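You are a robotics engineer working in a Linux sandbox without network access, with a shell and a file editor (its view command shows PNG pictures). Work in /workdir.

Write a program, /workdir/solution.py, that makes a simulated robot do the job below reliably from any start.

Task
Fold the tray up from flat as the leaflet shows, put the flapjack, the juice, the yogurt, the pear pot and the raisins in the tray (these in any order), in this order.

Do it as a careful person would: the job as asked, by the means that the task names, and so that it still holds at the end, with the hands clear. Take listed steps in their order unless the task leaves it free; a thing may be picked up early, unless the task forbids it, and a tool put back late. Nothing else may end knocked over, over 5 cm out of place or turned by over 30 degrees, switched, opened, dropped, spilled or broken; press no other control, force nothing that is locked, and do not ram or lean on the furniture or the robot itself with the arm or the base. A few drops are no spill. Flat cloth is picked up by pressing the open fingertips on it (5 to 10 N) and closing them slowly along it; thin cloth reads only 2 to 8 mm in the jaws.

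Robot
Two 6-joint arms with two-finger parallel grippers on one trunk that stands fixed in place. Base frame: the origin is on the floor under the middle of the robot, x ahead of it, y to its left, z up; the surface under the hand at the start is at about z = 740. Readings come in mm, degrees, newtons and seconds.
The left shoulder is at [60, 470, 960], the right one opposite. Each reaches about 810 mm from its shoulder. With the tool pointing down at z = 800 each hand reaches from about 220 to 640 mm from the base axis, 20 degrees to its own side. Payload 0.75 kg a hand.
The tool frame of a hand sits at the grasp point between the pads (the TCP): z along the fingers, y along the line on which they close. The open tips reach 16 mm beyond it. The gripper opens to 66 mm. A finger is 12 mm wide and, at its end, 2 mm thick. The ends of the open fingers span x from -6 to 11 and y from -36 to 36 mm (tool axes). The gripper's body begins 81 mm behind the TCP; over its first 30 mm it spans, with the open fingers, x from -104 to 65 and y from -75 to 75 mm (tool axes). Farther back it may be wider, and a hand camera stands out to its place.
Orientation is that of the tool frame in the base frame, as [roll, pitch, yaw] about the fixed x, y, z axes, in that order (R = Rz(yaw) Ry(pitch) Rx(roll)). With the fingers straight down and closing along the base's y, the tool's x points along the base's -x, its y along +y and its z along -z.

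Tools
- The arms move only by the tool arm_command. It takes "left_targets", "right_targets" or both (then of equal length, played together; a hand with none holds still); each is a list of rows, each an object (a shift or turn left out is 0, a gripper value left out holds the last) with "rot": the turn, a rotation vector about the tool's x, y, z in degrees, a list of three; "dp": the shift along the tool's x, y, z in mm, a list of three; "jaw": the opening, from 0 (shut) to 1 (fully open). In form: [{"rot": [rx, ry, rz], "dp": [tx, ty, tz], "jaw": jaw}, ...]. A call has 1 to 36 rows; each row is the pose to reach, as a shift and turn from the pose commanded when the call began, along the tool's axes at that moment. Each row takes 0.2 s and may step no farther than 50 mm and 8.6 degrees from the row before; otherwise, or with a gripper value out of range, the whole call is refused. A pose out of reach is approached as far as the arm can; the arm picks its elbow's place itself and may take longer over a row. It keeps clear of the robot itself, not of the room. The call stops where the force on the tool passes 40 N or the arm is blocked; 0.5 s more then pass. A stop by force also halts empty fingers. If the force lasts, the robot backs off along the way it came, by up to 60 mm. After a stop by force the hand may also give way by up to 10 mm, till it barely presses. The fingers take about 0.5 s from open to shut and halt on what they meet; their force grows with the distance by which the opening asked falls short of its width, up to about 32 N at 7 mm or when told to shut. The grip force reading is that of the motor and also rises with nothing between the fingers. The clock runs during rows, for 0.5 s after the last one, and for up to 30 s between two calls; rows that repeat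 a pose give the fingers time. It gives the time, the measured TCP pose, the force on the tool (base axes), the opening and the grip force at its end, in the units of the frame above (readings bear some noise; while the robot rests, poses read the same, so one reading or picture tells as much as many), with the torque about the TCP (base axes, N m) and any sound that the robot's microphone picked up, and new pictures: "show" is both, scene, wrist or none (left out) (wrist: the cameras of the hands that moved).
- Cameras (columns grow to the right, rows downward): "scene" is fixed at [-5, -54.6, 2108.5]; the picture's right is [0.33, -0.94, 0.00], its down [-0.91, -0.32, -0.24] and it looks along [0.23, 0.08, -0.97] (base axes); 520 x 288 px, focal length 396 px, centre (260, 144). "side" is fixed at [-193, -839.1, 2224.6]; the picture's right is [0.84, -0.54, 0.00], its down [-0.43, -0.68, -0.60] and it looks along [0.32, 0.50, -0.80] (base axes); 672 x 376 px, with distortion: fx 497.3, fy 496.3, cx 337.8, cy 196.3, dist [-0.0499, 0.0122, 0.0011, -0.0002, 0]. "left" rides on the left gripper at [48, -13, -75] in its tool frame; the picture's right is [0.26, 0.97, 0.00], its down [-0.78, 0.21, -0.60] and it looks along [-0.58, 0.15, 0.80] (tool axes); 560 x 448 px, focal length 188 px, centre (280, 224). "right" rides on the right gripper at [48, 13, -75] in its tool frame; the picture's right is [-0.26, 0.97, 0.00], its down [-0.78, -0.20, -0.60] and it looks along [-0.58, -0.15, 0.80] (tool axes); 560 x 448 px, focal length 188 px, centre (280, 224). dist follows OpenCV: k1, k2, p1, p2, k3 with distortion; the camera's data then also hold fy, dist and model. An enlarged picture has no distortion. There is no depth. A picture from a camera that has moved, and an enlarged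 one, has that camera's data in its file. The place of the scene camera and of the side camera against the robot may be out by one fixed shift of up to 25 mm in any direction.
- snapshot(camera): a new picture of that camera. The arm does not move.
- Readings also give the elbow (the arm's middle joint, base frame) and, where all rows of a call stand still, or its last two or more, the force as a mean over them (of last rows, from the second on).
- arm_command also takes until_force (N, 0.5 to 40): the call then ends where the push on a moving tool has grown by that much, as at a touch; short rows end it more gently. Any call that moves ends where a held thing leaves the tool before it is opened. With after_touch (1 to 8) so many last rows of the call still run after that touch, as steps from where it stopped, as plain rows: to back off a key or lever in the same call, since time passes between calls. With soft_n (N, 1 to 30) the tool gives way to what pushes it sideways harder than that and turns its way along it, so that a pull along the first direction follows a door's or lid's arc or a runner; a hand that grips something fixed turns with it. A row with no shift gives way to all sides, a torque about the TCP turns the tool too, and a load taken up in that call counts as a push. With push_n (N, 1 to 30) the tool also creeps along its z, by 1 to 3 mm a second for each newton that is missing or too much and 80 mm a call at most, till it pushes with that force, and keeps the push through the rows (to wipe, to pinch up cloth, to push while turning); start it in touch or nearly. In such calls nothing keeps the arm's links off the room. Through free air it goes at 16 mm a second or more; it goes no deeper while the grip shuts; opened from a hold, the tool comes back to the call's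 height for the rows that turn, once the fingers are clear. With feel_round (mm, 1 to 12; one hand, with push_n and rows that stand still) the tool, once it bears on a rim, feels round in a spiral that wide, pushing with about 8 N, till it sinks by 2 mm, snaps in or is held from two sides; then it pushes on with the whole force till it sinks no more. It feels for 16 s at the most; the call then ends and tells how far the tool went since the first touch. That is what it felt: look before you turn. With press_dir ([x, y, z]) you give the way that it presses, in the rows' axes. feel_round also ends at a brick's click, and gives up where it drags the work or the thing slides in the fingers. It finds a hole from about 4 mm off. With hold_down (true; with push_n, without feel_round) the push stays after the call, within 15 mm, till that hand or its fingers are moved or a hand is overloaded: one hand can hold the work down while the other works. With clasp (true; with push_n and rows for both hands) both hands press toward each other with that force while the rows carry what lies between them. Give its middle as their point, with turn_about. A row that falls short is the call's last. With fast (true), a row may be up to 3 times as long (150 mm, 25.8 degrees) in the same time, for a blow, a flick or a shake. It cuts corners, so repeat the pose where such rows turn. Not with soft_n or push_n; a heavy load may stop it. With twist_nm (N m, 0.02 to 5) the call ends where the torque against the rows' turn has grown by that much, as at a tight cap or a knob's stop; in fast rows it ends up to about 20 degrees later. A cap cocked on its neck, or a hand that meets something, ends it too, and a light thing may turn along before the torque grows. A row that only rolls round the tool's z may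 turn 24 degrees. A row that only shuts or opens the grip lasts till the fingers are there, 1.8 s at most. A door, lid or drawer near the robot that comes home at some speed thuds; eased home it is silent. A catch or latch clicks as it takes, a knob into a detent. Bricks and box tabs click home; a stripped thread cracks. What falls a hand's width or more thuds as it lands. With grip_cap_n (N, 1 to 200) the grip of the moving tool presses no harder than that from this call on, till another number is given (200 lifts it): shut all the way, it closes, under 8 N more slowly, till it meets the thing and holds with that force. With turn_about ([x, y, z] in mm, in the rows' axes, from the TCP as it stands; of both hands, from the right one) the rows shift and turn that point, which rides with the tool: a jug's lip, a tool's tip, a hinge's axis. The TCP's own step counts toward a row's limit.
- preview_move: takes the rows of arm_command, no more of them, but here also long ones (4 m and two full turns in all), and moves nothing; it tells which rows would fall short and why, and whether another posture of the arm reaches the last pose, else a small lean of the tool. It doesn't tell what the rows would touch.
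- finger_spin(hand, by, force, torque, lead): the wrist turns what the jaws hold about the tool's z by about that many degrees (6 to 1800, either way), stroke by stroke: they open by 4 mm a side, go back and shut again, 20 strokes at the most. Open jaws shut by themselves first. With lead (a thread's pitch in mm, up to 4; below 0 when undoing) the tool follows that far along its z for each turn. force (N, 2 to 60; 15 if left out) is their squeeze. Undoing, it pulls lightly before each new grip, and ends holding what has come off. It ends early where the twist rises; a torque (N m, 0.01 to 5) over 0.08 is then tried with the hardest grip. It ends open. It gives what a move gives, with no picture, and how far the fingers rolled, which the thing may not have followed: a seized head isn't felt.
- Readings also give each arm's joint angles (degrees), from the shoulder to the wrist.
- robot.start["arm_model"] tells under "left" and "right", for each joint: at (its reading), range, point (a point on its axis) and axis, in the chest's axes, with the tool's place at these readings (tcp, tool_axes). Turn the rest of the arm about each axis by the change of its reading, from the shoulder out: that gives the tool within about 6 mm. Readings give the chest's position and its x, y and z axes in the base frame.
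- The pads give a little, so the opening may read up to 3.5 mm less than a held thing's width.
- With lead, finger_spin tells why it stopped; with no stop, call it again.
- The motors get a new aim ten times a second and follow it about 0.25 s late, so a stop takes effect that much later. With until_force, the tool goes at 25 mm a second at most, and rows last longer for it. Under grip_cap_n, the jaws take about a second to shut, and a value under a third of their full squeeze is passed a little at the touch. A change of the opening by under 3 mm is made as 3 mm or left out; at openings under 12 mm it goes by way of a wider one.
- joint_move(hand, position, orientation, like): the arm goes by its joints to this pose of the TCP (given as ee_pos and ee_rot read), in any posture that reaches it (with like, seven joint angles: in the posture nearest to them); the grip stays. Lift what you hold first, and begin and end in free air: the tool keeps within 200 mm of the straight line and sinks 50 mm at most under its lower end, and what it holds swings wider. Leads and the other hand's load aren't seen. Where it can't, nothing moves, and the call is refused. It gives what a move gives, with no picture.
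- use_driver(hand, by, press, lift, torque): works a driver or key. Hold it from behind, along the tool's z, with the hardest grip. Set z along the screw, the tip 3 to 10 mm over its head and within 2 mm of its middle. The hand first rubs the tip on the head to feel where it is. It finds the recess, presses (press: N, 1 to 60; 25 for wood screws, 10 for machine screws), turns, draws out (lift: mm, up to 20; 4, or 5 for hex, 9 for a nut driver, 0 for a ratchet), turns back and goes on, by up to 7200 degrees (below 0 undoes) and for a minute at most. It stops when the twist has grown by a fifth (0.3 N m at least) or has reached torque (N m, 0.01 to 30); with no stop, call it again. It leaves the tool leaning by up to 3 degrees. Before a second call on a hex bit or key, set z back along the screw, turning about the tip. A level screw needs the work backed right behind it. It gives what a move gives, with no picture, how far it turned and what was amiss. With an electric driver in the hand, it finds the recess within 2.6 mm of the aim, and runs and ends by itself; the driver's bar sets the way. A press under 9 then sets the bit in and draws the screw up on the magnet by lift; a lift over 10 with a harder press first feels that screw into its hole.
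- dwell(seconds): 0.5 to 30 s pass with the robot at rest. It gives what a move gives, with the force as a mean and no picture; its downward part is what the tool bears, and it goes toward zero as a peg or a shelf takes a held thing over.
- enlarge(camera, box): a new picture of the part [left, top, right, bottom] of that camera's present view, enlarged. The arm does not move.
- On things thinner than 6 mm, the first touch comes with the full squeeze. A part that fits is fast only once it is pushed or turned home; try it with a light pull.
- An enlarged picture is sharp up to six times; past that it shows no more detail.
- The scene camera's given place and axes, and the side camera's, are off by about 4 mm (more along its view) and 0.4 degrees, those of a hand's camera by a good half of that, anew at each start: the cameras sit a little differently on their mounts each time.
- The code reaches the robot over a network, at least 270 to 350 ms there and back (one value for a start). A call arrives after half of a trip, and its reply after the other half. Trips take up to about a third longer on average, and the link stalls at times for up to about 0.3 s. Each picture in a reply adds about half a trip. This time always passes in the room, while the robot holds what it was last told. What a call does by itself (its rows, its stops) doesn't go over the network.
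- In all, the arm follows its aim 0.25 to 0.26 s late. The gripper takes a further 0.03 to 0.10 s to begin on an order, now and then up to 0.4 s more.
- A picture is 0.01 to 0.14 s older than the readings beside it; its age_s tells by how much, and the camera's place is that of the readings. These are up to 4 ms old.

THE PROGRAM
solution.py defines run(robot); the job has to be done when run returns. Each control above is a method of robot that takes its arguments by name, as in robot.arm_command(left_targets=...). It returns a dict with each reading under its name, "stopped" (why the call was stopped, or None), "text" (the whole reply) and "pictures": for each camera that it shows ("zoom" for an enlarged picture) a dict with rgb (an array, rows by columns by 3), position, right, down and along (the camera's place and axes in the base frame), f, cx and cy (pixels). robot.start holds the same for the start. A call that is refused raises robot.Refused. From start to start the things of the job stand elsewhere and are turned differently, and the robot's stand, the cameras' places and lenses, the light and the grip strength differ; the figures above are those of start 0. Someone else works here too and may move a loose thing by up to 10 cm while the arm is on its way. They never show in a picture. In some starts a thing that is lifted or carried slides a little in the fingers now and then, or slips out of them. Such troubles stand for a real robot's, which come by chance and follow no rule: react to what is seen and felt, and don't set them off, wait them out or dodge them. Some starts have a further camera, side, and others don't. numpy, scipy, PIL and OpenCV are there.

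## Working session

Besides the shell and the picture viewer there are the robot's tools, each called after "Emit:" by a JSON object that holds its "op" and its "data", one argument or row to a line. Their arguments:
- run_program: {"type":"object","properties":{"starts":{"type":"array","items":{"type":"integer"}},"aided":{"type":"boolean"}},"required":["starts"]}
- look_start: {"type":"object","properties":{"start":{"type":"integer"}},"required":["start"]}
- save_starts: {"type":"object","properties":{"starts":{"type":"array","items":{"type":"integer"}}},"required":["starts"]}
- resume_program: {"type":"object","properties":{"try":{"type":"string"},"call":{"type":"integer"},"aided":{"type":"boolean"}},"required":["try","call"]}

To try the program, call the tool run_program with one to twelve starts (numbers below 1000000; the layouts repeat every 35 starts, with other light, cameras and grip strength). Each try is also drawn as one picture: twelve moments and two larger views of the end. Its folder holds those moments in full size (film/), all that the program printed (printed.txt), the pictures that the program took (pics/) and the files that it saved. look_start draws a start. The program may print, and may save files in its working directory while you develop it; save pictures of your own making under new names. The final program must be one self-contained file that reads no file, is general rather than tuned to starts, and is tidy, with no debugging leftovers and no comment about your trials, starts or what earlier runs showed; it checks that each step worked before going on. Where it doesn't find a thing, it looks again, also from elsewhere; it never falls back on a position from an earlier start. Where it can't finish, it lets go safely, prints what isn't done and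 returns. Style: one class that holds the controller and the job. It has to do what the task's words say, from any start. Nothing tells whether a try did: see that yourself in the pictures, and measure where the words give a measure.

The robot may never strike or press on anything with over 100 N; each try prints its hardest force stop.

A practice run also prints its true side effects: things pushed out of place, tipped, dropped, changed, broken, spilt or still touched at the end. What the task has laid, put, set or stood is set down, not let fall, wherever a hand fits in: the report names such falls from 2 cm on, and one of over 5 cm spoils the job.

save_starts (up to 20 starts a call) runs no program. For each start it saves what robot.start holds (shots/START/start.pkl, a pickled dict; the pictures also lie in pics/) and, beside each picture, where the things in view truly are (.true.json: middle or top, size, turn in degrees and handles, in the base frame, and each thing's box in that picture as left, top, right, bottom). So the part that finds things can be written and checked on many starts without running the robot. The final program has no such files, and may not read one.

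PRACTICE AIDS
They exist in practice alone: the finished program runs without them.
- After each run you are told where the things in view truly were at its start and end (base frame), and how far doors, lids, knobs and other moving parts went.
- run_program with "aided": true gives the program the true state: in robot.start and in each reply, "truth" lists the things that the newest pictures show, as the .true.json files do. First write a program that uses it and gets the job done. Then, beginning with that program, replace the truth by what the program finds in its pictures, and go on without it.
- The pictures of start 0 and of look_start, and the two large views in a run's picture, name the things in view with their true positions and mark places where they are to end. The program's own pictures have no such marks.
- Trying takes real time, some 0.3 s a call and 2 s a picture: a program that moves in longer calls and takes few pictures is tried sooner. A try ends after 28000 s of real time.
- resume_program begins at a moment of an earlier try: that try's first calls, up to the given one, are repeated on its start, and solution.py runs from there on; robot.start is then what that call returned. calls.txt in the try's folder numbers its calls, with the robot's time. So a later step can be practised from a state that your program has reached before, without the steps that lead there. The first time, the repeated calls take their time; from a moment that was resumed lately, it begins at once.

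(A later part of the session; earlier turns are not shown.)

```bash
cd /workdir && cat src/e_fold.py
```

```text
    # ---------------------------------------------------------------- folding the tray

    def spot(self, hand, x, y, z):
        """A point of the tray frame, with x counted toward the hand's own end."""
        return self.tray.centre + self.way(hand, x, y, z)

    def way(self, hand, x, y, z):
        return about_z(self.tray.yaw) @ [SIDE[hand] * x, y, z]

    def stance(self, hand, lean_x=0.0, lean_y=0.0, camera=0.0):
        """The tool leaning toward the hand's own end and toward Y, its camera at that bearing."""
        return axes(-self.way(hand, tan(lean_x), tan(lean_y), 1), self.way(hand, cos(camera), sin(camera), 0))

    def holds_down(self, hand, x, y):
        return self.arms[hand].push[2] < -10 and np.linalg.norm(self.tip(hand) - self.spot(hand, x, y, 3)) < 16

    def hold_down(self, hand, x, y):
        """Presses the tray's floor on the table, leaning away from the other end, and slides a strayed tray back."""
        R, home = self.stance(hand, 25, 0, 180), np.r_[self.working_pose()[:2], TABLE] - self.tray.centre
        self.rise(hand)
        self.jump(hand, self.spot(hand, x + 35, y, 170), R)
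        self.move(hand, goal(self.spot(hand, x, y, 60), R, 24), goal(self.spot(hand, x, y, 14)), free=True)
        self.move(hand, goal(self.spot(hand, x, y, 5)), goal(push=-19 * UP), step=3)
        if np.linalg.norm(home) > 32:
            self.move(hand, goal(push=14 * (0.5 * unit(home) - UP)))
            self.slide_tray(hand, home)
            self.move(hand, goal(self.tip(hand), push=-19 * UP))

    def stand_by(self, hand):
        """Brings the hand to its place above its end of the tray, from where its camera sees it."""
        self.rise(hand)
        self.jump(hand, self.spot(hand, 150, 0, 225), self.stance(hand, 15, 0, -90))

    def inspect(self, hand):
        """Looks at the hand's end of the tray from three sides, and at foods that do not show where they were."""
        self.rise(hand)
        views = []
        for lean in (-28, 25):
            with self.attempt():
                self.jump(hand, self.spot(hand, 250, 3.2 * lean, 190), self.stance(hand, 35, lean))
                views.append(self.look(hand))
        self.stand_by(hand)
        views.append(self.look(hand))
        self.measure_folds(hand, views)
        for name, food in list(self.foods.items()):
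            if not any(shows(view, name, food) for view in views):
                self.recognise(name, views)

    def measure_folds(self, hand, views):
        """Finds the tray's pose and the angles at the hand's end: the states that explain the views best, refined."""
        creases = [("wall", 1), ("ear", hand, 1), ("wall", -1), ("ear", hand, -1)] + [(crease, hand) for crease, *_ in FLAP]

        def scene(x):
            parts = placed(tray_shape({**self.tray.folds, **dict(zip(creases, x[3:]))}), *x[:3])
            return [(view, parts) for view in views]

        def score(x):
            return sum(agreement(view, "tray", parts) - 6 * unevenness(view, parts) for view, parts in scene(x))

        def settle(pose):
            x = np.r_[pose, [self.tray.folds.get(crease, 0) for crease in creases]]
            for _ in range(2):
                for i, states in ((7, END_STATES), (3, SIDE_STATES), (5, SIDE_STATES)):
                    x = max((np.r_[x[:i], state, x[i + len(state):]] for state in states), key=score)
                x = climb(score, x, np.r_[4, 4, 1, np.zeros(7)])
            return x
        old = self.tray_pose()
        strayed, _ = search(views[-1], "tray", tray_shape(self.tray.folds), old[:2], 130, old[2] + np.arange(-40, 41, 4), 5)
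        rough = max(settle(old), settle(strayed), key=score)
        x, _, quality = fit("tray", scene, rough, np.r_[10, 10, 3, 8, 4, 8, 4, 8, 4, 4], (8, 6, 4, 3))
        self.note_folds(hand, creases, x, quality)
        if quality < 0.3:
            raise Setback("the tray does not look as it should")
        self.set_tray(x[:3])
        self.tray.folds.update(zip(creases, np.clip(x, rough - 20, rough + 20)[3:]))

    def peel(self, hand, pivot, edge, y, rise, tool_rise):
        """Lifts a flat panel by the friction of one pad on its edge, far enough to leave it raised."""
        out, R = self.way(hand, 1, 0, 0), self.stance(hand, 3.5, 0, -90)
        self.steer(hand, R, out)
        self.move(hand, goal(self.spot(hand, edge + 8, y, 100), R, OPENING), goal(self.spot(hand, edge + 8, y, 14)), free=True)
        self.move(hand, goal(self.spot(hand, edge + 6, y, 0)), goal(push=-6 * UP),
                  goal(self.spot(hand, edge, y, 0), push=-6 * UP - 4 * out), goal(push=-5 * UP - 7 * out), goal(), step=3)
        self.note("peel in", hand)
        axis, hinge = np.cross(out, UP), self.spot(hand, pivot, y, 1.4)
        arc = [goal(hinge + turn(a * axis) @ ((edge - pivot) * out - 1.5 * UP), turn(a * tool_rise / rise * axis) @ R,
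                    push=-6 * turn(a * axis) @ out) for a in np.linspace(0, rise, 13)]
        self.move(hand, *arc)
        self.note("peel up", hand)
        self.move(hand, goal(push=np.zeros(3)), goal(self.aimed(hand) + 20 * out + 15 * UP), goal(self.aimed(hand) + 20 * out + 60 * UP))

    def lift_ear(self, hand, s):
        self.peel(hand, 110, 182.5, 97 * s, 45, 30)

    def lift_flap(self, hand):
        self.peel(hand, 169.7, 224.5, 0, 65, 18)

    def start_wall(self, hand, s):
        """Pinches the raised ear across its edges and turns it, and the wall with it, about the wall's crease."""
        R = self.stance(hand, camera=-2.5 * s)
        self.steer(hand)
        self.move(hand, goal(self.spot(hand, 150, 101.5 * s, 70), R, OPENING), goal(self.spot(hand, 150, 101.5 * s, 30)), free=True)
        self.move(hand, goal(self.spot(hand, 150, 101.5 * s, 4.5)), goal(jaw=0), goal(), goal(), step=6)
        self.note("pinch", hand)
        hinge, grip = self.spot(hand, 150, 76.5 * s, 1.4), self.aimed(hand)
        axis = np.cross(self.way(hand, 0, s, 0), UP)
        arc = [goal(hinge + turn(a * axis) @ (grip - hinge), turn(a * axis) @ R) for a in np.linspace(0, 50, 16)]
        self.move(hand, *arc[1:])
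        self.note("turned", hand)
        self.move(hand, goal(jaw=56), goal(), *arc[14:5:-1], goal(arc[6][0] + 70 * UP))

    def raise_wall(self, hand, s):
        """Pushes the wall upright, straightens its ear, which would block it, and folds it well over."""
        def behind(a):
            r, below = (53.3, 12) if a < 80 else (41, 0)
            y, z = 76.5 + r * cos(a) + 1.5 * sin(a), 1.4 + r * sin(a) - 1.5 * cos(a)
            return goal(self.spot(hand, 92, s * (y - below / 6), max(z - below, 5)),
                        push=self.way(hand, 0, -s * sin(a), min(cos(a), 0)) * np.interp(a, [90, 140], [0, 6]))
        R, start = self.stance(hand, 18, 8 * s), self.tray.folds["wall", s]
        self.steer(hand, R, self.way(hand, 0, s, 0))
        outside = 76.5 + 53.3 * cos(start) + 13
        self.move(hand, goal(self.spot(hand, 92, s * outside, 85), R, OPENING),
                  goal(self.spot(hand, 92, s * outside, max(53.3 * sin(start) - 14, 6))), free=True)
        self.note("behind", hand)
        self.move(hand, *map(behind, np.arange(start, 88, 8)), behind(88), step=15)
        self.note("upright", hand)
        fork = [goal(self.spot(hand, 95, s * np.interp(a, [0, 60], [80, 84]), 41), self.stance(hand, 12, 0, s * a)) for a in (20, 60, 100)]
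        self.move(hand, *fork)
        self.note("fork", hand)
        self.move(hand, *fork[1::-1], goal(behind(88)[0], self.stance(hand, 18, 12 * s)))
        self.move(hand, *map(behind, np.linspace(96, 153 + 3 * s, 8)), step=15)
        self.note("over", hand)
        self.wait(10)
        self.move(hand, *map(behind, np.linspace(140, 60, 9)), goal(self.spot(hand, 110, s * 110, 110)), step=15)

    def fold_ear(self, hand, s):
        """Sweeps the ear of a standing wall far enough round that it stays across the tray.

        The pad pushes low and rises on the way, which keeps the ear's corner from digging into the flap.
        """
        def beside(a):
            return goal(self.spot(hand, 110 + 52 * cos(a), s * (80 - 52 * sin(a)), np.interp(a, [5, 100], [14, 36])))
        R = self.stance(hand, 20, 3 * s)
        self.steer(hand, R, self.way(hand, 0, s, 0))
        self.move(hand, goal(beside(-55)[0] + 85 * UP, R, OPENING), beside(-55), free=True)
        self.move(hand, *map(beside, np.linspace(-38, 130, 15)), until_force=24)
        self.note("ear over", hand)
        self.wait(2)
        self.move(hand, *map(beside, np.linspace(120, 55, 6)), goal(beside(55)[0] + 75 * UP))

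    def raise_end(self, hand):
        """Curls the end flap up with one fingertip, gets under its outer wall and pushes that upright."""
        def around(pivot, r, a):
            return goal(self.spot(hand, pivot + r * cos(a), 0, 1.4 + r * sin(a)))
        R = self.stance(hand, 27, 0, -90)
        self.steer(hand, R, self.way(hand, 1, 0, 0))
        self.move(hand, goal(self.spot(hand, 238, 0, 70), R, OPENING), goal(self.spot(hand, 238, 0, 12)), free=True)
        self.move(hand, goal(self.spot(hand, 234, 0, 5)), goal(self.spot(hand, 220, 0, 5)), step=8)
        self.note("under", hand)
        self.move(hand, *(around(170, r, a) for r, a in zip(np.linspace(48, 36, 10), np.linspace(12, 100, 10))))
        self.note("curled", hand)
        self.move(hand, around(170, 30, 60), around(170, 18, 25), step=10)
        self.note("low", hand)
        self.move(hand, *(around(113.2, r, a) for r, a in ((66, 5), (58, 9), (50, 15), (44, 24))), step=8)
        self.note("under2", hand)
        self.move(hand, *(around(115, 41, a) for a in np.linspace(32, 96, 9)))
        self.note("end up", hand)
        self.wait(5)
        self.move(hand, *(around(115, 41, a) for a in np.linspace(85, 35, 6)), goal(self.spot(hand, 200, 0, 45)),
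                  goal(self.spot(hand, 215, 0, 140)))

    def square_wall(self, hand, s):
        """Pushes the wall in until its ears lie on the floor; ears that stand higher keep the end from rolling over them."""
        R = self.stance(hand, 18, 8 * s)
        self.steer(hand, R, self.way(hand, 0, s, 0))
        self.move(hand, goal(self.spot(hand, 70, 106 * s, 130), R, OPENING), goal(self.spot(hand, 70, 106 * s, 44)), free=True)
        self.move(hand, goal(self.spot(hand, 70, 78 * s, 42)), goal(push=self.way(hand, 0, -5 * s, 0)), goal(), goal(), step=10)
        self.note("square", hand)
        self.move(hand, goal(self.spot(hand, 70, 100 * s, 42), push=np.zeros(3)), goal(self.spot(hand, 85, 100 * s, 130)))

    def roll_end(self, hand):
        """One fingertip rolls the inner wall over the ears and draws it down, while the other backs the outer wall."""
        def inner_tip(x, z, lean=50, opening=54):
            R = self.stance(hand, lean, 0, -90)
            return goal(self.spot(hand, x + opening / 2 * cos(lean), 0, z - opening / 2 * sin(lean)), R, opening)
        self.stand_by(hand)
        self.move(hand, inner_tip(205, 125), inner_tip(195, 64), free=True)
        self.move(hand, inner_tip(155, 63), inner_tip(134, 74), inner_tip(114, 79), step=15)
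        self.squeeze(hand, *(inner_tip(*place) for place in ROLL), step=4, angle=3)
        self.note("low", hand)

    def set_tabs(self, hand):
        """Pinches the rolled wall shut and bears down on it; gives the height of the floor, on which the fingers end."""
        self.squeeze(hand, goal(self.spot(hand, 109.8, 0, 12), jaw=0), goal(), goal())
        self.note("pinched", hand)
        if self.reply[hand + "_grip_width"] > 11:
            self.squeeze(hand, goal(self.tip(hand), jaw=0, push=8 * UP), goal(), goal(push=np.zeros(3)))
            self.note("eased", hand)
        if self.reply[hand + "_grip_width"] > 11:
            raise Setback(f"the {hand} inner wall does not close")
        self.squeeze(hand, goal(self.tip(hand), push=-20 * UP), goal(), goal())
        self.squeeze(hand, goal(self.spot(hand, 109.8, 0, 4), push=-20 * UP), *[goal()] * 4, grip_cap_n=10)
        self.note("floor", hand)
        return self.tip(hand)[2]

    def press_tabs(self, hand):
        """Keeps the wall pinched, leans aside and brings it in reach of the other hand, which presses on its top."""
        other, loose = OTHER[hand], np.zeros(3)
        self.squeeze(hand, goal(self.tip(hand), jaw=20, push=loose), goal(self.spot(hand, 107, 0, 16)),
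                     goal(self.spot(hand, 107, -11, 18), self.stance(hand, 0, -40, -90)))
        self.squeeze(hand, goal(self.spot(hand, 109.8, -11, 18), jaw=0), *[goal()] * 3, goal(push=-6 * UP), grip_cap_n=8)
        clear = goal(self.spot(other, 40, 54, 100), self.stance(other, 31, 0, 180))
        self.move(other, goal(push=loose), goal(self.aimed(other) + 90 * UP), clear, free=True)
        slide = np.array([0, -45 * SIDE[hand] - self.tip(hand)[1], 0])
        self.slide_tray(hand, slide)
        top = self.spot(hand, abs(self.from_tray(self.tip(hand))[0]) - 1, 55, 58)
        down = self.way(hand, 0.35, 0.2, -0.92)
        try:
            for height in (32, 20, 12, 6):
                self.move(other, goal(top + height * UP), free=True)
            self.move(other, goal(top), goal(push=12 * down), goal(), goal(top - 3 * UP, push=29 * down), goal(), goal(), step=3)
            self.note("top", other)
            self.grip(hand, 14)
            self.grip(hand, 0, 10)
            self.note("helped", hand)
        finally:
            self.move(other, goal(push=loose), goal(top + 25 * UP), clear)
        self.slide_tray(hand, np.r_[self.working_pose()[:2], TABLE] - self.tray.centre)
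        self.hold_down(other, 30, 0)

    def slide_tray(self, hand, shift):
        self.move(hand, goal(self.aimed(hand) + shift), step=10)
        self.tray.centre = self.tray.centre + shift

    def press_top(self, hand):
        """Presses on the rolled wall so that its tabs go right down into their slots; gives the height of its top."""
        self.move(hand, goal(self.spot(hand, 109, 0, 85), self.stance(hand), OPENING), goal(self.spot(hand, 109, 0, 68)), free=True)
        self.move(hand, goal(self.spot(hand, 109, 0, 57)), goal(push=-20 * UP), *[goal()] * 6, step=3)
        self.note("pressed", hand)
        top = self.tip(hand)[2]
        self.move(hand, goal(push=np.zeros(3)), goal(self.spot(hand, 109, 0, 100)))
        return top

    def squeeze(self, hand, *way, step=4, **options):
        """A move with closing jaws. The robot breaks it off when card yields, so it is taken up again."""
        for _ in range(4):
            try:
                return self.move(hand, *way, step=step, **options)
            except Setback:
                if "left the tool" not in (self.reply["stopped"] or ""):
                    raise
                self.move(OTHER[hand], goal(push=-19 * UP))
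                way = way[np.argmin([np.inf if tip is None else np.linalg.norm(tip - self.tip(hand)) for tip, *_ in way]):]

    def next_fold(self):
        """The step that the leaflet asks for next: where the tray is held down, the method and its arguments."""
        def angle(*crease):
            return self.tray.folds.get(crease, 0)
        for s in (1, -1):
            if angle("wall", s) < 70:
                step = self.raise_wall if angle("wall", s) > 12 else self.start_wall if angle("ear", "right", s) > 8 else self.lift_ear
                return (5, -20 * s), step, ("right", s)
        ends = [hand for hand in SIDE if hand not in self.tray.locked]
        for hand, s in product(ends, (1, -1)):
            if angle("ear", hand, s) < 50:
                return (5, 20) if hand == "right" else (30, 0), self.fold_ear, (hand, s)
        hand = ends[-1]
        step = self.lock_end if angle("outer", hand) > 25 else self.raise_end if angle("top", hand) + angle("inner", hand) > 12 else self.lift_flap
        return (30, 0), step, (hand,)

    def lock_end(self, hand):
        """Rolls an end and locks it. It counts as locked if it stays shut and its tabs have clicked or sit deep."""
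        if self.tray.folds["outer", hand] < 80:
            self.clicks = 0
        if not self.tray.locked:
            for s in (1, -1):
                self.square_wall(hand, s)
        self.roll_end(hand)
        floor = self.set_tabs(hand)
        if self.clicks < 2:
            self.press_tabs(hand)
        self.move(hand, goal(self.tip(hand), push=-3 * UP), goal(jaw=36), goal(), goal(push=np.zeros(3)),
                  goal(self.spot(hand, 109, 0, 85)), grip_cap_n=200)
        self.inspect(hand)
        if self.tray.folds["outer", hand] > 80:
            height = self.press_top(hand) - floor
            print("HEIGHT", height, self.clicks)
            if self.clicks > 1 or height < 53.3:
                self.tray.locked.add(hand)

    def fold_tray(self):
        """One hand holds the tray down; the other does the next step and looks what has come of it."""
        tries, seen = Counter(), False
        for hand in SIDE:
            self.rest(hand)
        while len(self.tray.locked) < 2:
            place, step, arguments = self.next_fold()
            hand = arguments[0]
            tries[step, arguments] += 1
            if tries[step, arguments] > 9:
                raise Setback(f"a fold does not succeed ({step.__name__.replace('_', ' ')}, {hand} hand)")
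            self.clear_room(self.work_room(self.working_pose()))
            with self.attempt():
                if not self.holds_down(OTHER[hand], *place):
                    self.stand_by(hand)
                    self.hold_down(OTHER[hand], *place)
                elif seen:
                    print("STEP", step.__name__, arguments)
                    step(*arguments)
            seen = False
            with self.attempt():
                self.inspect(hand)
                seen = True
        self.tray.folds = dict.fromkeys(self.tray.folds, 90)
        for hand in SIDE:
            self.stand_by(hand)
```

```bash
cd /workdir && cat src/f_foods.py src/g_job.py; cat dev/hooks.py dev/all.py
```

```text
    # ---------------------------------------------------------------- handling the foods

    def obstacles(self, held):
        blocks = [block(*PLATE)]
        for name, food in self.foods.items():
            if name != held:
                half = np.array(FOODS[name].size) / 2
                blocks.append(block(-half, half, food.position, food.R, half[0] if FOODS[name].profile else 0))
        if self.tray.folds:
            blocks += [block(*wall, self.tray.centre, about_z(self.tray.yaw)) for wall in WALLS]
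        return blocks

    def clearance(self, points, blocks):
        """The least distance of the points from the blocks and from the leaflet, which leans back."""
        ahead = points[:, 0] - tan(LEAFLET_LEAN) * (points[:, 2] - TABLE)
        far = ahead > self.back[:, 0].min() - 30
        gaps = np.hypot(np.maximum(self.back[:, 0] - ahead[far, None], 0) * cos(LEAFLET_LEAN), self.back[:, 1] - points[far, 1:2])
        return min(distance(points, blocks), gaps.min(initial=30) - 5)

    def strain(self, hand, p, R, opening, blocks, margin):
        """What speaks against this pose of the hand, as a cost; infinite if it is unusable."""
        q = self.solve(hand, p, R, margin=5)
        if q is None or q[4] < 12 or q[2] < 25 or self.solve(hand, p + 70 * UP, R) is None:
            return np.inf
        body, (read_p, read_R) = hand_points(hand, opening), forward(hand, q)
        points = p + body @ R.T
        gap = min(self.clearance(points, blocks), distance(read_p + body @ read_R.T, [block(*PLATE)]) - 7)
        if gap < 2.5 or points[body[:, 2] < -60, 2].min() < TABLE + 20:
            return np.inf
        return 4 * max(margin - gap, 0) + 0.5 * max(55 - q[2], 0) + 0.5 * max(15 - np.abs(q[:, None] - RANGE).min(), 0)

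    def pick_pose(self, name, grasp):
        """The TCP pose of a grasp on the food as it lies now, the fingertips just clear of the ground."""
        food = self.foods[name]
        R, p = food.R @ grasp.R, food.position + food.R @ grasp.place
        lowest = (p + finger(1, OPENING)[::3] @ R.T)[:, 2].min()
        return p + max(self.ground(food.position) + 3 - lowest, 0) * UP, R

    def ground(self, point):
        """The height of the table, or of the tray's floor, under the point."""
        return TABLE + 2.8 * self.in_tray(point)

    def grasps(self, name):
        """The best grasp, in the food's own frame, for each hand, lean and width."""
        kind, food, blocks, best = FOODS[name], self.foods[name], self.obstacles(name), {}
        height = min(kind.grip - kind.size[2] / 2, np.inf if upright(food) else 8)
        for hand, heading, lean in product(SIDE, range(0, 360, 15 if kind.profile else 90), range(-50, 51, 10)):
            width = kind.size[heading % 180 == 0]
            tool = about_z(heading) @ axes(-UP, [-1, 0, 0]) @ about_y(lean)
            for slack, back, aside, surcharge in HOLDS[:2] if kind.profile else HOLDS:
                grasp = SimpleNamespace(hand=hand, width=width, opening=min(width + slack, OPENING), kind=(name, hand, lean, width),
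                                        R=tool, place=about_z(heading) @ [aside, 0, height] - back * tool[:, 2])
                p, R = self.pick_pose(name, grasp)
                grasp.cost = (surcharge + 0.5 * abs(lean) + 0.8 * (width - kind.size[1]) + 0.03 * abs(p[1] + 470 * SIDE[hand])
                              + 15 * self.tried[grasp.kind])
                rival = best.get(grasp.kind, (np.inf,))[0]
                if grasp.cost < rival and width < OPENING - 8 and R[2, 2] < -cos(55) and abs(R[2, 1]) < 0.1:
                    grasp.cost += self.strain(hand, p, R, grasp.opening, blocks, 16)
                    if grasp.cost < rival:
                        best[grasp.kind] = grasp.cost, grasp
        return [grasp for _, grasp in best.values()]

    def route(self, name, grasp, middle, spin):
        """TCP poses that take the held food level from its place to `middle`, upright and turned by `spin`."""
        food, (p, R) = self.foods[name], self.pick_pose(name, grasp)
        righting = np.cross(food.R[:, 2], UP)
        righting = righting / (np.linalg.norm(righting) + 1e-9) * np.degrees(np.arccos(np.clip(food.R[2, 2], -1, 1)))
        steps = max(np.linalg.norm(middle - food.position) / 25, abs(spin) / 15, np.linalg.norm(righting) / 15)
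        poses = []
        for u in np.linspace(0, 1, int(steps) + 2):
            turned = about_z(u * spin) @ turn(u * righting)
            poses.append((food.position + u * (middle - food.position) + turned @ (p - food.position), turned @ R))
        return poses

    def least_lifts(self, name, grasp, poses, blocks):
        """How high each pose has to be for the hand and a sagging food to pass clear; None if they cannot."""
        food, (p, R) = self.foods[name], poses[0]
        points = food.position + food_points(name) @ food.R.T
        load = np.vstack([hand_points(grasp.hand, grasp.width), (points - p) @ R, (points - 12 * UP - p) @ R])
        lift, lifts = 25, []
        for p, R in poses:
            margin = min(14, 2 + 0.3 * np.linalg.norm(p - poses[0][0]), 2 + 0.3 * np.linalg.norm(p - poses[-1][0]))
            points = p + load @ R.T
            while lift < 140 and (points[:, 2].min() + lift < TABLE + 10 or self.clearance(points + lift * UP, blocks) < margin):
                lift += 10
            lifts.append(lift)
        lifts = lifts[1:] + lifts[-1:]
        joints = [self.solve(grasp.hand, p + lift * UP, R, margin=4) for (p, R), lift in zip(poses, lifts)]
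        usable = lift < 140 and all(q is not None and q[4] > 8 for q in joints) and np.abs(np.diff(joints, axis=0)).max() < 40
        return lifts if usable else None

    def plan(self, name, spots):
        """The cheapest way to take the food to one of the spots, each a cost, a place and the allowed yaws."""
        kind, food, blocks = FOODS[name], self.foods[name], self.obstacles(name)
        options, best = [], SimpleNamespace(cost=np.inf)
        for grasp in self.grasps(name):
            upright = self.route(name, grasp, food.position, 0)[-1]
            yaw = bearing((upright[1] @ grasp.R.T)[:, 0])
            for cost, place, yaws in spots:
                spins = np.arange(-270, 271, 15) if kind.profile or not yaws else \
                    [wrap(wanted - yaw, 180) + half for wanted in yaws for half in (-180, 0, 180)]
                options += [(grasp.cost + cost + 0.05 * abs(spin), grasp, upright, place, spin) for spin in spins]
        for cost, grasp, (p, R), place, spin in sorted(options, key=lambda option: option[0])[:12000]:
            if cost >= best.cost:
                break
            middle = np.r_[place[:2], self.ground(place) + kind.size[2] / 2]
            p, R = middle + about_z(spin) @ (p - food.position), about_z(spin) @ R
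            cost += self.strain(grasp.hand, p, R, min(grasp.width + 10, OPENING), blocks, 10)
            if cost < best.cost:
                gap = distance(middle + food_points(name) @ (R @ grasp.R.T).T, blocks)
                cost += 4 * max(10 - gap, 0) if gap > 3 else np.inf
            if cost < best.cost:
                lifts = self.least_lifts(name, grasp, self.route(name, grasp, middle, spin), blocks)
                cost += 0.12 * max(lifts[-1] - (85 if self.in_tray(middle) else 25), 0) if lifts else np.inf
            if cost < best.cost:
                best = SimpleNamespace(cost=cost, grasp=grasp, middle=middle, spin=spin, lifts=lifts)
        if best.cost == np.inf:
            raise Setback(f"there is no safe way to move the {name}")
        return best

    def locate(self, name):
        """Makes sure that the food has a known place."""
        if name not in self.foods:
            self.survey([name])
        if name not in self.foods:
            raise Setback(f"the {name} is not in sight")

    def still_there(self, name, hand):
        """Looks at the food again and tells whether it is where the plan has it."""
        before, view = self.foods[name], self.look(hand)
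        if not self.recognise(name, [view]) and not shows(view, name, before, 0.6):
            del self.foods[name]
            self.rise(hand)
            self.recognise(name, [self.look_at(hand, np.r_[before.position[:2], TABLE], 320)])
            self.locate(name)
            return False
        now = self.foods[name]
        if FOODS[name].profile and now.R[:, 2] @ before.R[:, 2] > 0.999:
            now.R = before.R
        elif not FOODS[name].profile and np.trace(now.R @ before.R.T) < 1:
            now.R = about_z(180) @ now.R
        return np.linalg.norm(now.position - before.position) < 10 and np.linalg.norm(turn_vector(now.R @ before.R.T)) < 8

    def approach(self, name, spots):
        """Brings a hand just above the food, following it if it has been moved; gives the plan."""
        for _ in range(5):
            plan = self.plan(name, spots)
            hand, food = plan.grasp.hand, self.foods[name]
            self.tried[plan.grasp.kind] += 1
            p, R = self.pick_pose(name, plan.grasp)
            near = np.r_[(p + R @ TIPS)[:2], (food.position + food_points(name) @ food.R.T)[:, 2].max() + 22]
            high = self.above(hand, near + R[:, 2] / R[2, 2] * (TABLE + SAFE_HEIGHT - near[2]), R)
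            self.use(hand)
            self.jump(hand, high, R)
            if self.still_there(name, hand):
                self.move(hand, goal(high, R, plan.grasp.opening), goal(near), free=True)
                if self.still_there(name, hand):
                    return plan
            print("MOVED", name, food.position, self.foods[name].position)
        raise Setback(f"the {name} does not stay in one place")

    def above(self, hand, tip, R):
        """The place at a safe height over the tip, drawn toward the shoulder if the arm is too short there."""
        inward = unit(np.r_[60 - tip[0], -470 * SIDE[hand] - tip[1], 0])
        places = [np.r_[tip[:2], TABLE + SAFE_HEIGHT] + back * inward for back in range(0, 100, 10)]
        return next((place for place in places if self.solve(hand, place - R @ TIPS, R) is not None), places[0])

    def rise(self, hand):
        """Lets go of what the hand holds, takes it straight up to a safe height and opens it."""
        self.steer(hand)
        tip, R, width = self.aimed(hand), self.arms[hand].aim[1], self.reply[hand + "_grip_width"]
        if width > self.arms[hand].jaw + 4:
            self.grip(hand, min(width + 25, OPENING))
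        if tip[2] < TABLE + SAFE_HEIGHT - 15:
            self.move(hand, goal(push=np.zeros(3)), goal(tip + min(60, TABLE + SAFE_HEIGHT - tip[2]) * UP), goal(self.above(hand, tip, R)))
        if self.arms[hand].jaw < OPENING:
            self.grip(hand, OPENING)

    def carry(self, name, spots):
        """Picks the food up and sets it down upright on one of the spots, or puts it back if the tray has been moved."""
        plan = self.approach(name, spots)
        grasp, hand, food = plan.grasp, plan.grasp.hand, self.foods[name]
        tips = [(p + R @ TIPS, R) for p, R in self.route(name, grasp, plan.middle, plan.spin)]
        way = [goal(tip + lift * UP, R) for (tip, R), lift in zip(tips, plan.lifts)]
        (pick, R), (place, turned) = tips[0], tips[-1]
        self.note_plan(name, plan)
        try:
            self.move(hand, goal(np.r_[pick[:2], self.aimed(hand)[2] - 14], R, grasp.opening), free=True, step=10)
            self.move(hand, goal(pick), step=12)
            width = self.grip(hand, 0, FOODS[name].squeeze)
            if not grasp.width - 10 < width < grasp.width + 4:
                raise Setback(f"the fingers close to {width:.0f} mm on the {name}")
            self.note("held", hand)
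            sunk = (pick[2] - self.tip(hand)[2]) * UP
            self.move(hand, goal(pick + 10 * UP), *way, free=True, step=20)
            middle = plan.middle
            if self.tray.locked and self.in_tray(middle):
                slot = self.from_tray(middle)
                self.follow_tray(self.look(hand))
                middle = self.spot("right", *slot)
            if np.linalg.norm(middle - plan.middle) > 12:
                self.move(hand, *way[::-1], free=True, step=20)
                self.set_down(hand, pick - sunk)
                raise Setback("the tray has been moved")
            self.set_down(hand, place - sunk + middle - plan.middle)
            food.position, food.R = middle, turned @ grasp.R.T
        finally:
            self.grip(hand, min(grasp.width + 10, OPENING))
            self.rise(hand)
        view = self.look(hand)
        self.recognise(name, [view])
        self.note_food(name, hand)
        if not shows(view, name, food) or not upright(self.foods[name]):
            raise Setback(f"the {name} does not stand where it was put")
        self.tried.clear()

    def set_down(self, hand, tip):
        self.move(hand, goal(np.r_[tip[:2], self.aimed(hand)[2] - 5]), goal(tip + 12 * UP), step=15)
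        self.note("low", hand)
        self.move(hand, goal(tip - 1.5 * UP), step=4)
        self.note("down", hand)

    def in_the_way(self, name, position, room):
        half = np.array(FOODS[name].size) / 2
        return distance(np.array([[*position[:2], TABLE + 2 * half[2]], [*position[:2], TABLE]]), room) - np.hypot(*half[:2]) < 10

    def table_spots(self, name, room):
        """Bare places outside the room, those near the food and far from the others first."""
        others, here = self.obstacles(name), self.foods[name].position
        spots = [(0.04 * np.linalg.norm(place - here) + 0.3 * max(100 - distance(place[None], others), 0), place, None)
                 for place in self.bare if place[0] < 540 and not self.in_the_way(name, place, room)]
        return sorted(spots, key=lambda spot: spot[0])[:60:2]

    def tray_spots(self, name):
        """Places in the tray: the middle for the flapjack, else a corner, best on the food's side and in front if it is tall."""
        slots, yaws = ([(0, 0)], [90]) if name == "flapjack" else (product((-55, 55), (-31, 31)), [0, 90])
        tall, side = FOODS[name].size[2] > 80, self.from_tray(self.foods[name].position)[0]
        return [(0.5 * np.hypot(dx, dy) + 30 * (x * side < 0) + 20 * (tall == (y > 0)), self.spot("right", x + dx, y + dy, 0),
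                 [self.tray.yaw + yaw for yaw in yaws]) for x, y in slots for dx, dy in product((-6, 0, 6), repeat=2)]

    def clear_room(self, room):
        """Moves every food that stands in these blocks to a bare place nearby, the tallest first."""
        for name in 5 * list(FOODS)[::-1]:
            if name in self.foods and self.in_the_way(name, self.foods[name].position, room):
                with self.attempt():
                    self.carry(name, self.table_spots(name, room))

    # ---------------------------------------------------------------- the job

    def working_pose(self):
        """Where both hands can work on the tray, between the robot's base plate and the leaflet."""
        leaflet = self.back[np.abs(self.back[:, 1] + 45) < 230, 0].min()
< truncated lines 254-263 >
...self.look_at(hand, self.tray.centre, 330, variant)
            rough, _ = search(view, "tray", blank, self.tray.centre[:2], 160, self.tray.yaw + np.arange(-60, 61, 3), 5)
            pose, _, quality = fit("tray", lambda x: [(view, placed(blank, *x))], rough, np.array([20, 20, 5]), (14, 8, 4, 3))
            if quality > 0.5:
                return self.set_tray(pose)
        raise Setback("the flat tray is not where it was")

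    def blank_moves(self, pose):
        """Ways to bring the blank nearer to the pose: a cost, the hand, the poses passed, the fingertips' place and force.

        It is turned by pushing the edge of an end flap, and then, or if need be before, slid by pressing on its floor.
        """
        now = self.tray_pose()
        off, moves = pose - now, []
        for hand, e in SIDE.items():
            if abs(off[2]) > 4:
                pivot = np.array([-80.0 * e, 0, 0])
                poses = [now + (about_z(now[2]) - about_z(now[2] + a)) @ pivot + a * UP for a in np.linspace(-3 * np.sign(off[2]), off[2], 8)]
                moves.append((0, hand, poses, [207 * e, -77 * e * np.sign(off[2]), 0], 9))
            if abs(off[0]) > 7 or abs(off[1]) > 15:
                moves += [(500, hand, np.linspace(now, np.r_[pose[:2], now[2]], 8), [x * e, 0, 3], 14) for x in (20, 70)]
        return moves

    def place_blank(self):
        """Brings the blank to the working pose, moving foods out of its way and out of the working room."""
        pose = self.working_pose()
        for _ in range(10):
            self.clear_room(self.work_room(pose))
            moves, options = self.blank_moves(pose), []
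            if not moves:
                return
            for (cost, hand, poses, contact, force), (lean, R) in product(moves, orientations((15, 28, 38))):
                way = [placed([np.array(contact)], *on_way)[0] for on_way in poses]
                cost += max(self.strain(hand, tip - R @ TIPS, R, 0, [block(*PLATE)], 20) for tip in (way[0], way[-1]))
                if cost < np.inf:
                    cost += 0.5 * lean + 80 * digging(hand, way[-1], R, way[-1] - way[0]) + 0.1 * np.linalg.norm((poses[-1] - pose)[:2])
                    options.append((cost + 1000 * (not self.over_table(way[0])), hand, poses, way, R, force))
            if not options:
                break
            _, hand, poses, way, R, force = min(options, key=lambda option: option[0])
            print("DRAG", hand, way[0], way[-1], R[:, 2], digging(hand, way[-1], R, way[-1] - way[0]))
            swept = [block((-x, -y, 0), (x, y, 200), np.r_[on_way[:2], TABLE], about_z(on_way[2]))
                     for on_way in poses for x, y in ((195, 140), (240, 90))]
            self.clear_room(self.work_room(pose) + swept + [block((-90, -90, 0), (90, 90, 200), tip, radius=90) for tip in way])
            with self.attempt():
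                self.drag(hand, way, R, force)
                self.set_tray(poses[-1])
            self.use(hand)
            self.find_blank(hand)
        raise Setback("the flat tray cannot be brought between the hands")

    def drag(self, hand, way, R, force):
        """Presses the shut fingertips down at the start of the way and draws them along it."""
        self.use(hand)
        self.jump(hand, self.above(hand, way[0], R), R)
        self.move(hand, goal(way[0] + 70 * UP, R, 3), goal(way[0] + 12 * UP), free=True)
        self.move(hand, goal(way[0]), goal(push=-force * UP), step=3)
        self.move(hand, *(goal(b, push=force * (0.5 * unit(b - a) - UP)) for a, b in zip(way, way[1:])), step=10)
        self.note("dragged", hand)

    def check_tray(self):
        """Looks into the tray from above; a food counts as packed if it shows upright in its place there."""
        self.use("right")
        inside = {name for name, food in self.foods.items() if self.in_tray(food.position) and upright(food)}
        self.packed, found = set(), False
        for variant in (0, 1, 1):
            view = self.look_at("right", self.tray.centre, 340, variant)
            found = self.follow_tray(view) or found
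            self.packed |= {name for name in inside if shows(view, name, self.foods[name])}
            if found and self.packed == inside:
                return
        if not found:
            raise Setback("the folded tray is not in sight")

    def pack(self, name):
        """Puts one food in the tray, first standing it up on the table if it has fallen over."""
        self.locate(name)
        if not upright(self.foods[name]):
            self.carry(name, self.table_spots(name, self.work_room(self.tray_pose())))
        self.carry(name, self.tray_spots(name))
        self.packed.add(name)

    def pack_foods(self):
        """Packs the foods, the lowest first, so that the fingers never have to pass a taller one."""
        self.check_tray()
        for _ in range(3):
            for name, again in product(FOODS, range(4)):
                with self.attempt():
                    if again and name not in self.packed:
                        self.check_tray()
                    if name not in self.packed:
                        self.pack(name)
            self.check_tray()
            if len(self.packed) == len(FOODS):
                return

    def prepare(self):
        for hand in SIDE:
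            self.rest(hand)
        self.map_table(self.survey(FOODS, self.calibrate(), least=4))

    def run(self):
        """Does the job, takes the hands clear and names whatever is left undone."""
        with self.attempt():
            self.prepare()
            self.place_blank()
            self.fold_tray()
            self.pack_foods()
        for hand in SIDE:
            with self.attempt():
                self.rest(hand)
        undone = [f"putting the {name} in the tray" for name in FOODS if name not in self.packed]
        if len(self.tray.locked) < 2:
            undone.insert(0, "folding the tray up")
        if undone:
            print(f"Not done: {', '.join(undone)}. The last trouble: {self.trouble}.")


def run(robot):
    TrayPacker(robot).run()


# ======================================================================= development hooks
import pickle, os, sys
from scipy.spatial import cKDTree
np.set_printoptions(precision=1, suppress=True, linewidth=200, legacy='1.25')
_print=print
def print(*a):
    if os.environ.get('FAKE'): return _print(*a)
    with open('dbg.txt','a') as f: _print(*a,file=f)
CAL={31:{'right':[0.52,0.87,-1.27,-2.19,1.68,2.36],'left':[0.27,0.54,-1.13,-1.75,1.87,-1.23]},
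     4:{'right':[-1.99,-0.6,0.45,4.73,0.25,2.78],'left':[1.58,-0.89,1.71,-1.86,-3.89,-4.34]}}
def _box(lo,hi,d=9):
    g=np.stack(np.meshgrid(*[np.linspace(a,b,max(2,int((b-a)/d)+1)) for a,b in zip(lo,hi)]),-1).reshape(-1,3)
    return g[np.any((g==lo)|(g==hi),1)]
def _cloud(hand,jaw):
    P=[_box((-20,-76,-100),(20,76,-75)),_box((-25,-30,-200),(25,30,-100)),_box((-104,-22,-150),(-60,22,-105)),_box((-60,-12,-140),(-25,12,-115)),
       _box((40,0,-100),(65,26,-72))*[1,SIDE[hand],1]]
    for z in np.linspace(16,-75,12):
        w=min(5.5+(16-z)*.32,22); t=min(2+(16-z)*.44,30)
        P+=[np.array([[2.5+a*w,s*(jaw/2+b*t),z] for a in(-1,0,1) for b in(0,1) for s in(1,-1)])]
    return np.vstack(P)
def _body(hand,p,R,jaw):
    q=inverse(hand,p,R); s=SIDE[hand]; A=about_z(s*q[0])@about_y(q[1]); e=np.array([60,-470*s,960.])+A@[59.6,0,300]; w=p-200*R[:,2]
    ring=np.array([[cos(a),sin(a),0] for a in range(0,360,45)])*27@(A@about_y(q[2])).T
    return np.vstack([p+_cloud(hand,jaw)@R.T]+[e+(w-e)*u+ring for u in np.linspace(0,1.05,25)])
def true_folds(T):
    flip=abs(wrap(T['tray']['yaw']+90))>90; F={}
    g=lambda n:T.get('tray '+n,{}).get('now',0)
    for s in(1,-1):
        w='back' if (s==1)!=flip else 'front'; F['wall',s]=g(w+' wall')
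        for h in SIDE:
            e=OTHER[h] if flip else h; F['ear',h,s]=g(f'{e} {w} ear'); F['outer',h]=g(e+' outer wall'); F['top',h]=g(e+' wall top'); F['inner',h]=g(e+' inner wall')
    return F
def short(n): return ''.join(w[0] for w in n.replace('tray ','').split())
class Calls:
    def __init__(s,r,n): s.r=r; s.n=n; s.log=[]; s.start=r.start; s.Refused=r.Refused
    def __getattr__(s,k):
        def f(**kw):
            s.n+=1; rep=getattr(s.r,k)(**kw)
            if k in('snapshot','enlarge'): s.log.append((s.n,k,kw,rep))
            for ln in rep.get('text','').split('\n') if k!='preview_move' else []:
                if any(w in ln for w in('out of reach','stopped','sound','heard','click')): print('   !!',s.n,ln[:220])
            return rep
        return f
class Dev(TrayPacker):
    quiet=False; full=False
    def __init__(s,robot):
        if all(h in robot.start.get('pictures',{}) for h in SIDE): super().__init__(robot)
        else: s.robot=robot
        s.known={}; s.worst={}; s.packed=set(); s.trouble=None; s.tried=Counter()
    def prepare(s): super().prepare(); print('tray',s.tray,'t',s.reply['t']); s.save('survey')
    def place_blank(s): super().place_blank(); s.save('slid')
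    def fold_tray(s): super().fold_tray(); s.save('folded')
    def carry(s,name,spots): s.save(str(s.robot.n),False); print('CARRY',name,s.robot.n); super().carry(name,spots)
    def note_view(s,view,seen,quality,pairs): print('view',view.camera,view.joints,seen,round(quality,2),len(pairs.share),pairs.sought)
    def note_plan(s,name,plan):
        g=plan.grasp; print('PLAN',name,g.hand,'w',g.width,'lean',round(np.degrees(np.arccos(-g.R[2,2]))),'gcost',round(g.cost),'cost',round(plan.cost),'from',s.foods[name].position,'to',plan.middle,'spin',round(plan.spin),'lift',plan.lifts[0],plan.lifts[-1],'t',s.reply['t'])
    def note_food(s,name,hand):
        t={t['name']:t for t in s.robot.log[-1][3].get('truth',[])}.get(name,{}); f=s.foods[name]; print('  seen',name,f.position,round(bearing(f.R[:,0])),round(f.R[2,2],1),round(f.score,2),'true',t.get('centre'),t.get('yaw'),t.get('tilt'))
    def true_folds(s):
        return true_folds(s.known)
    def note_folds(s,hand,creases,x,q):
        T={t['name']:t for l in s.robot.log[-3:] for t in l[3].get('truth',[])}; s.known.update(T); msg=''
        if 'tray' in s.known:
            class D(dict):
                def get(d,k,_): return d[k] if k in d else {'now':np.nan}
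            F=true_folds(D(T,tray=s.known['tray'])); t=s.known['tray']; msg=f"{t['centre'][:2]} {t['yaw']} ["+' '.join(f'{F[c]:.0f}'.replace('nan','?') for c in creases)+']'
        print('INSPECT',hand,s.robot.n,x[:3],round(q,2),np.int32(np.round(x[3:])),msg,'t',s.reply['t'])
    def inspect(s,hand):
        old={n:f.position for n,f in s.foods.items()}; super().inspect(hand); s.save(str(s.robot.n),False)
        for n,f in s.foods.items():
            if np.linalg.norm(f.position-old[n])>8: print('MOVED seen',n,old[n],f.position,round(f.score,2))
    def find_blank(s,hand):
        want=np.r_[s.tray.centre[:2],s.tray.yaw]; super().find_blank(hand); t={t['name']:t for t in s.robot.log[-1][3].get('truth',[])}.get('tray',{}); print('BLANK',hand,'meant',want,'seen',s.tray.centre[:2],round(s.tray.yaw,1),t.get('centre'),t.get('yaw'),'t',s.reply['t'])
    def cheat_cal(s,st):
        for h in SIDE: s.arms[h].offsets=np.array(CAL[st][h]); s.resync(h)
    def truth(s,*cams):
        out={}
        for c in cams: out.update({t['name']:t for t in s.robot.snapshot(camera=c).get('truth',[])})
        s.known.update(out); return out
    def cheat_tray(s,*cams):
        t=s.truth(*cams) if cams else {t['name']:t for t in s.robot.start['truth']}
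        if 'tray' not in t: t=s.truth('side','scene')
        t=t['tray']; s.flip=abs(wrap(t['yaw']+90))>90
        s.tray=SimpleNamespace(centre=np.array([*t['centre'][:2],TABLE]),yaw=wrap(t['yaw']+90,180)-90)
    def note(s,tag,hand):
        if s.quiet: return
        if tag in('over','around','held','low','down') and sys._getframe(1).f_code.co_name in('carry','set_down'):
            R=s.true_pose(hand)[1]; e=s.tip(hand)-s.aimed(hand); return print(f'{s.robot.n:3d} {tag:7s} err',e,'y',round(e@R[:,1],1),'z',round(s.tip(hand)[2]-TABLE,1),'w',s.reply[hand+'_grip_width'],s.reply[hand+'_finger_force'])
        t=s.truth(hand); s.robot.log.pop(); A=about_z(s.tray.yaw).T; m=np.array([SIDE[hand],1,1])
        tr=t.get('tray')
        print(f'{s.robot.n:3d} {tag:9s}',hand[0],'tip',m*(A@(s.tip(hand)-s.tray.centre)),'err',m*(A@(s.tip(hand)-s.aimed(hand))),'F',m*(A@s.reply[hand+'_ft_force']),'w',s.reply[hand+'_grip_width'],
              ' '.join(f"{short(n)}={v['now']:.0f}" for n,v in sorted(t.items()) if abs(v.get('now',0))>1),('|',*map(int,tr['centre']),int(tr['yaw'])) if tr and s.full else '')
    def lead(s,hand,rows,free):
        o=OTHER[hand]; tree=cKDTree(_body(o,*s.arms[o].aim,s.arms[o].jaw)); who=sys._getframe(2).f_code.co_name
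        f=sys._getframe(1)
        while f.f_code.co_name in('move','move_together','<dictcomp>'): f=f.f_back
        who=f.f_code.co_name
        for p,R,j,_ in rows:
            q=inverse(hand,p,R)
            if q is None: continue
            B=_body(hand,p,R,j); d=tree.query(B)[0].min(); far=B[np.linalg.norm(B-p-R@TIPS,axis=1)>60]
            plate=np.min(np.hypot(np.maximum(B[:,0]-170,0),np.maximum(B[:,2]-833,0)))
            v=np.array([d,far[:,2].min()-TABLE,plate,np.min(np.minimum(q-RANGE[:,0],RANGE[:,1]-q)),q[4],606-np.linalg.norm(p-200*R[:,2]-[60,-470*SIDE[hand],960])])
            if os.environ.get('FAKE'): s.__dict__.setdefault('swept',[]).append(B)
            k=(who,hand); s.worst[k]=np.minimum(s.worst.get(k,v),v)
        return super().lead(hand,rows,free)
    def report(s):
        print('clearances: hands table plate joint q5 reach')
        for k,v in s.worst.items(): print('  ',k,np.round(v))
        np.save('/tmp/swept.npy',np.vstack(s.swept))
    def save(s,name,say=True):
        d={k:v for k,v in s.__dict__.items() if k not in('robot','reply')}; d['reply']={k:v for k,v in s.reply.items() if k!='pictures'}
        pickle.dump((s.robot.n,d),open(f'ck_{name}.pkl','wb'))
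        if say: print('== checkpoint',name,'call',s.robot.n)
    def load(s,run,name):
        s.robot.n,d=pickle.load(open(f'/workdir/runs/{run}/ck_{name}.pkl','rb')); s.__dict__.update(d); s.worst={}; s.reply=s.robot.start
    def view(s,*cams,half=260):
        for c in cams:
            pic=s.robot.start['pictures'].get(c) or s.robot.snapshot(camera=c)['pictures'][c]; d=s.tray.centre+30*UP-pic['position']; z=d@pic['along']
            u,v=pic['cx']+pic['f']*(d@pic['right'])/z,pic['cy']+pic['f']*(d@pic['down'])/z; k=half*pic['f']/z; H,W=pic['rgb'].shape[:2]
            s.robot.enlarge(camera=c,box=[int(max(0,u-k*W/H)),int(max(0,v-k)),int(min(W,u+k*W/H)),int(min(H,v+k))])
def run(robot):
    job=Dev(Calls(robot,0))
    try: exp(job)
    except Setback as e: print('SETBACK',e); _print('SETBACK',e)
    finally:
        if os.environ.get('FAKE'): job.report()
        else: pickle.dump((robot.start,job.robot.log),open('log.pkl','wb'))
def exp(j): j.run(); print('END',j.packed,j.trouble,j.reply['t'])
```

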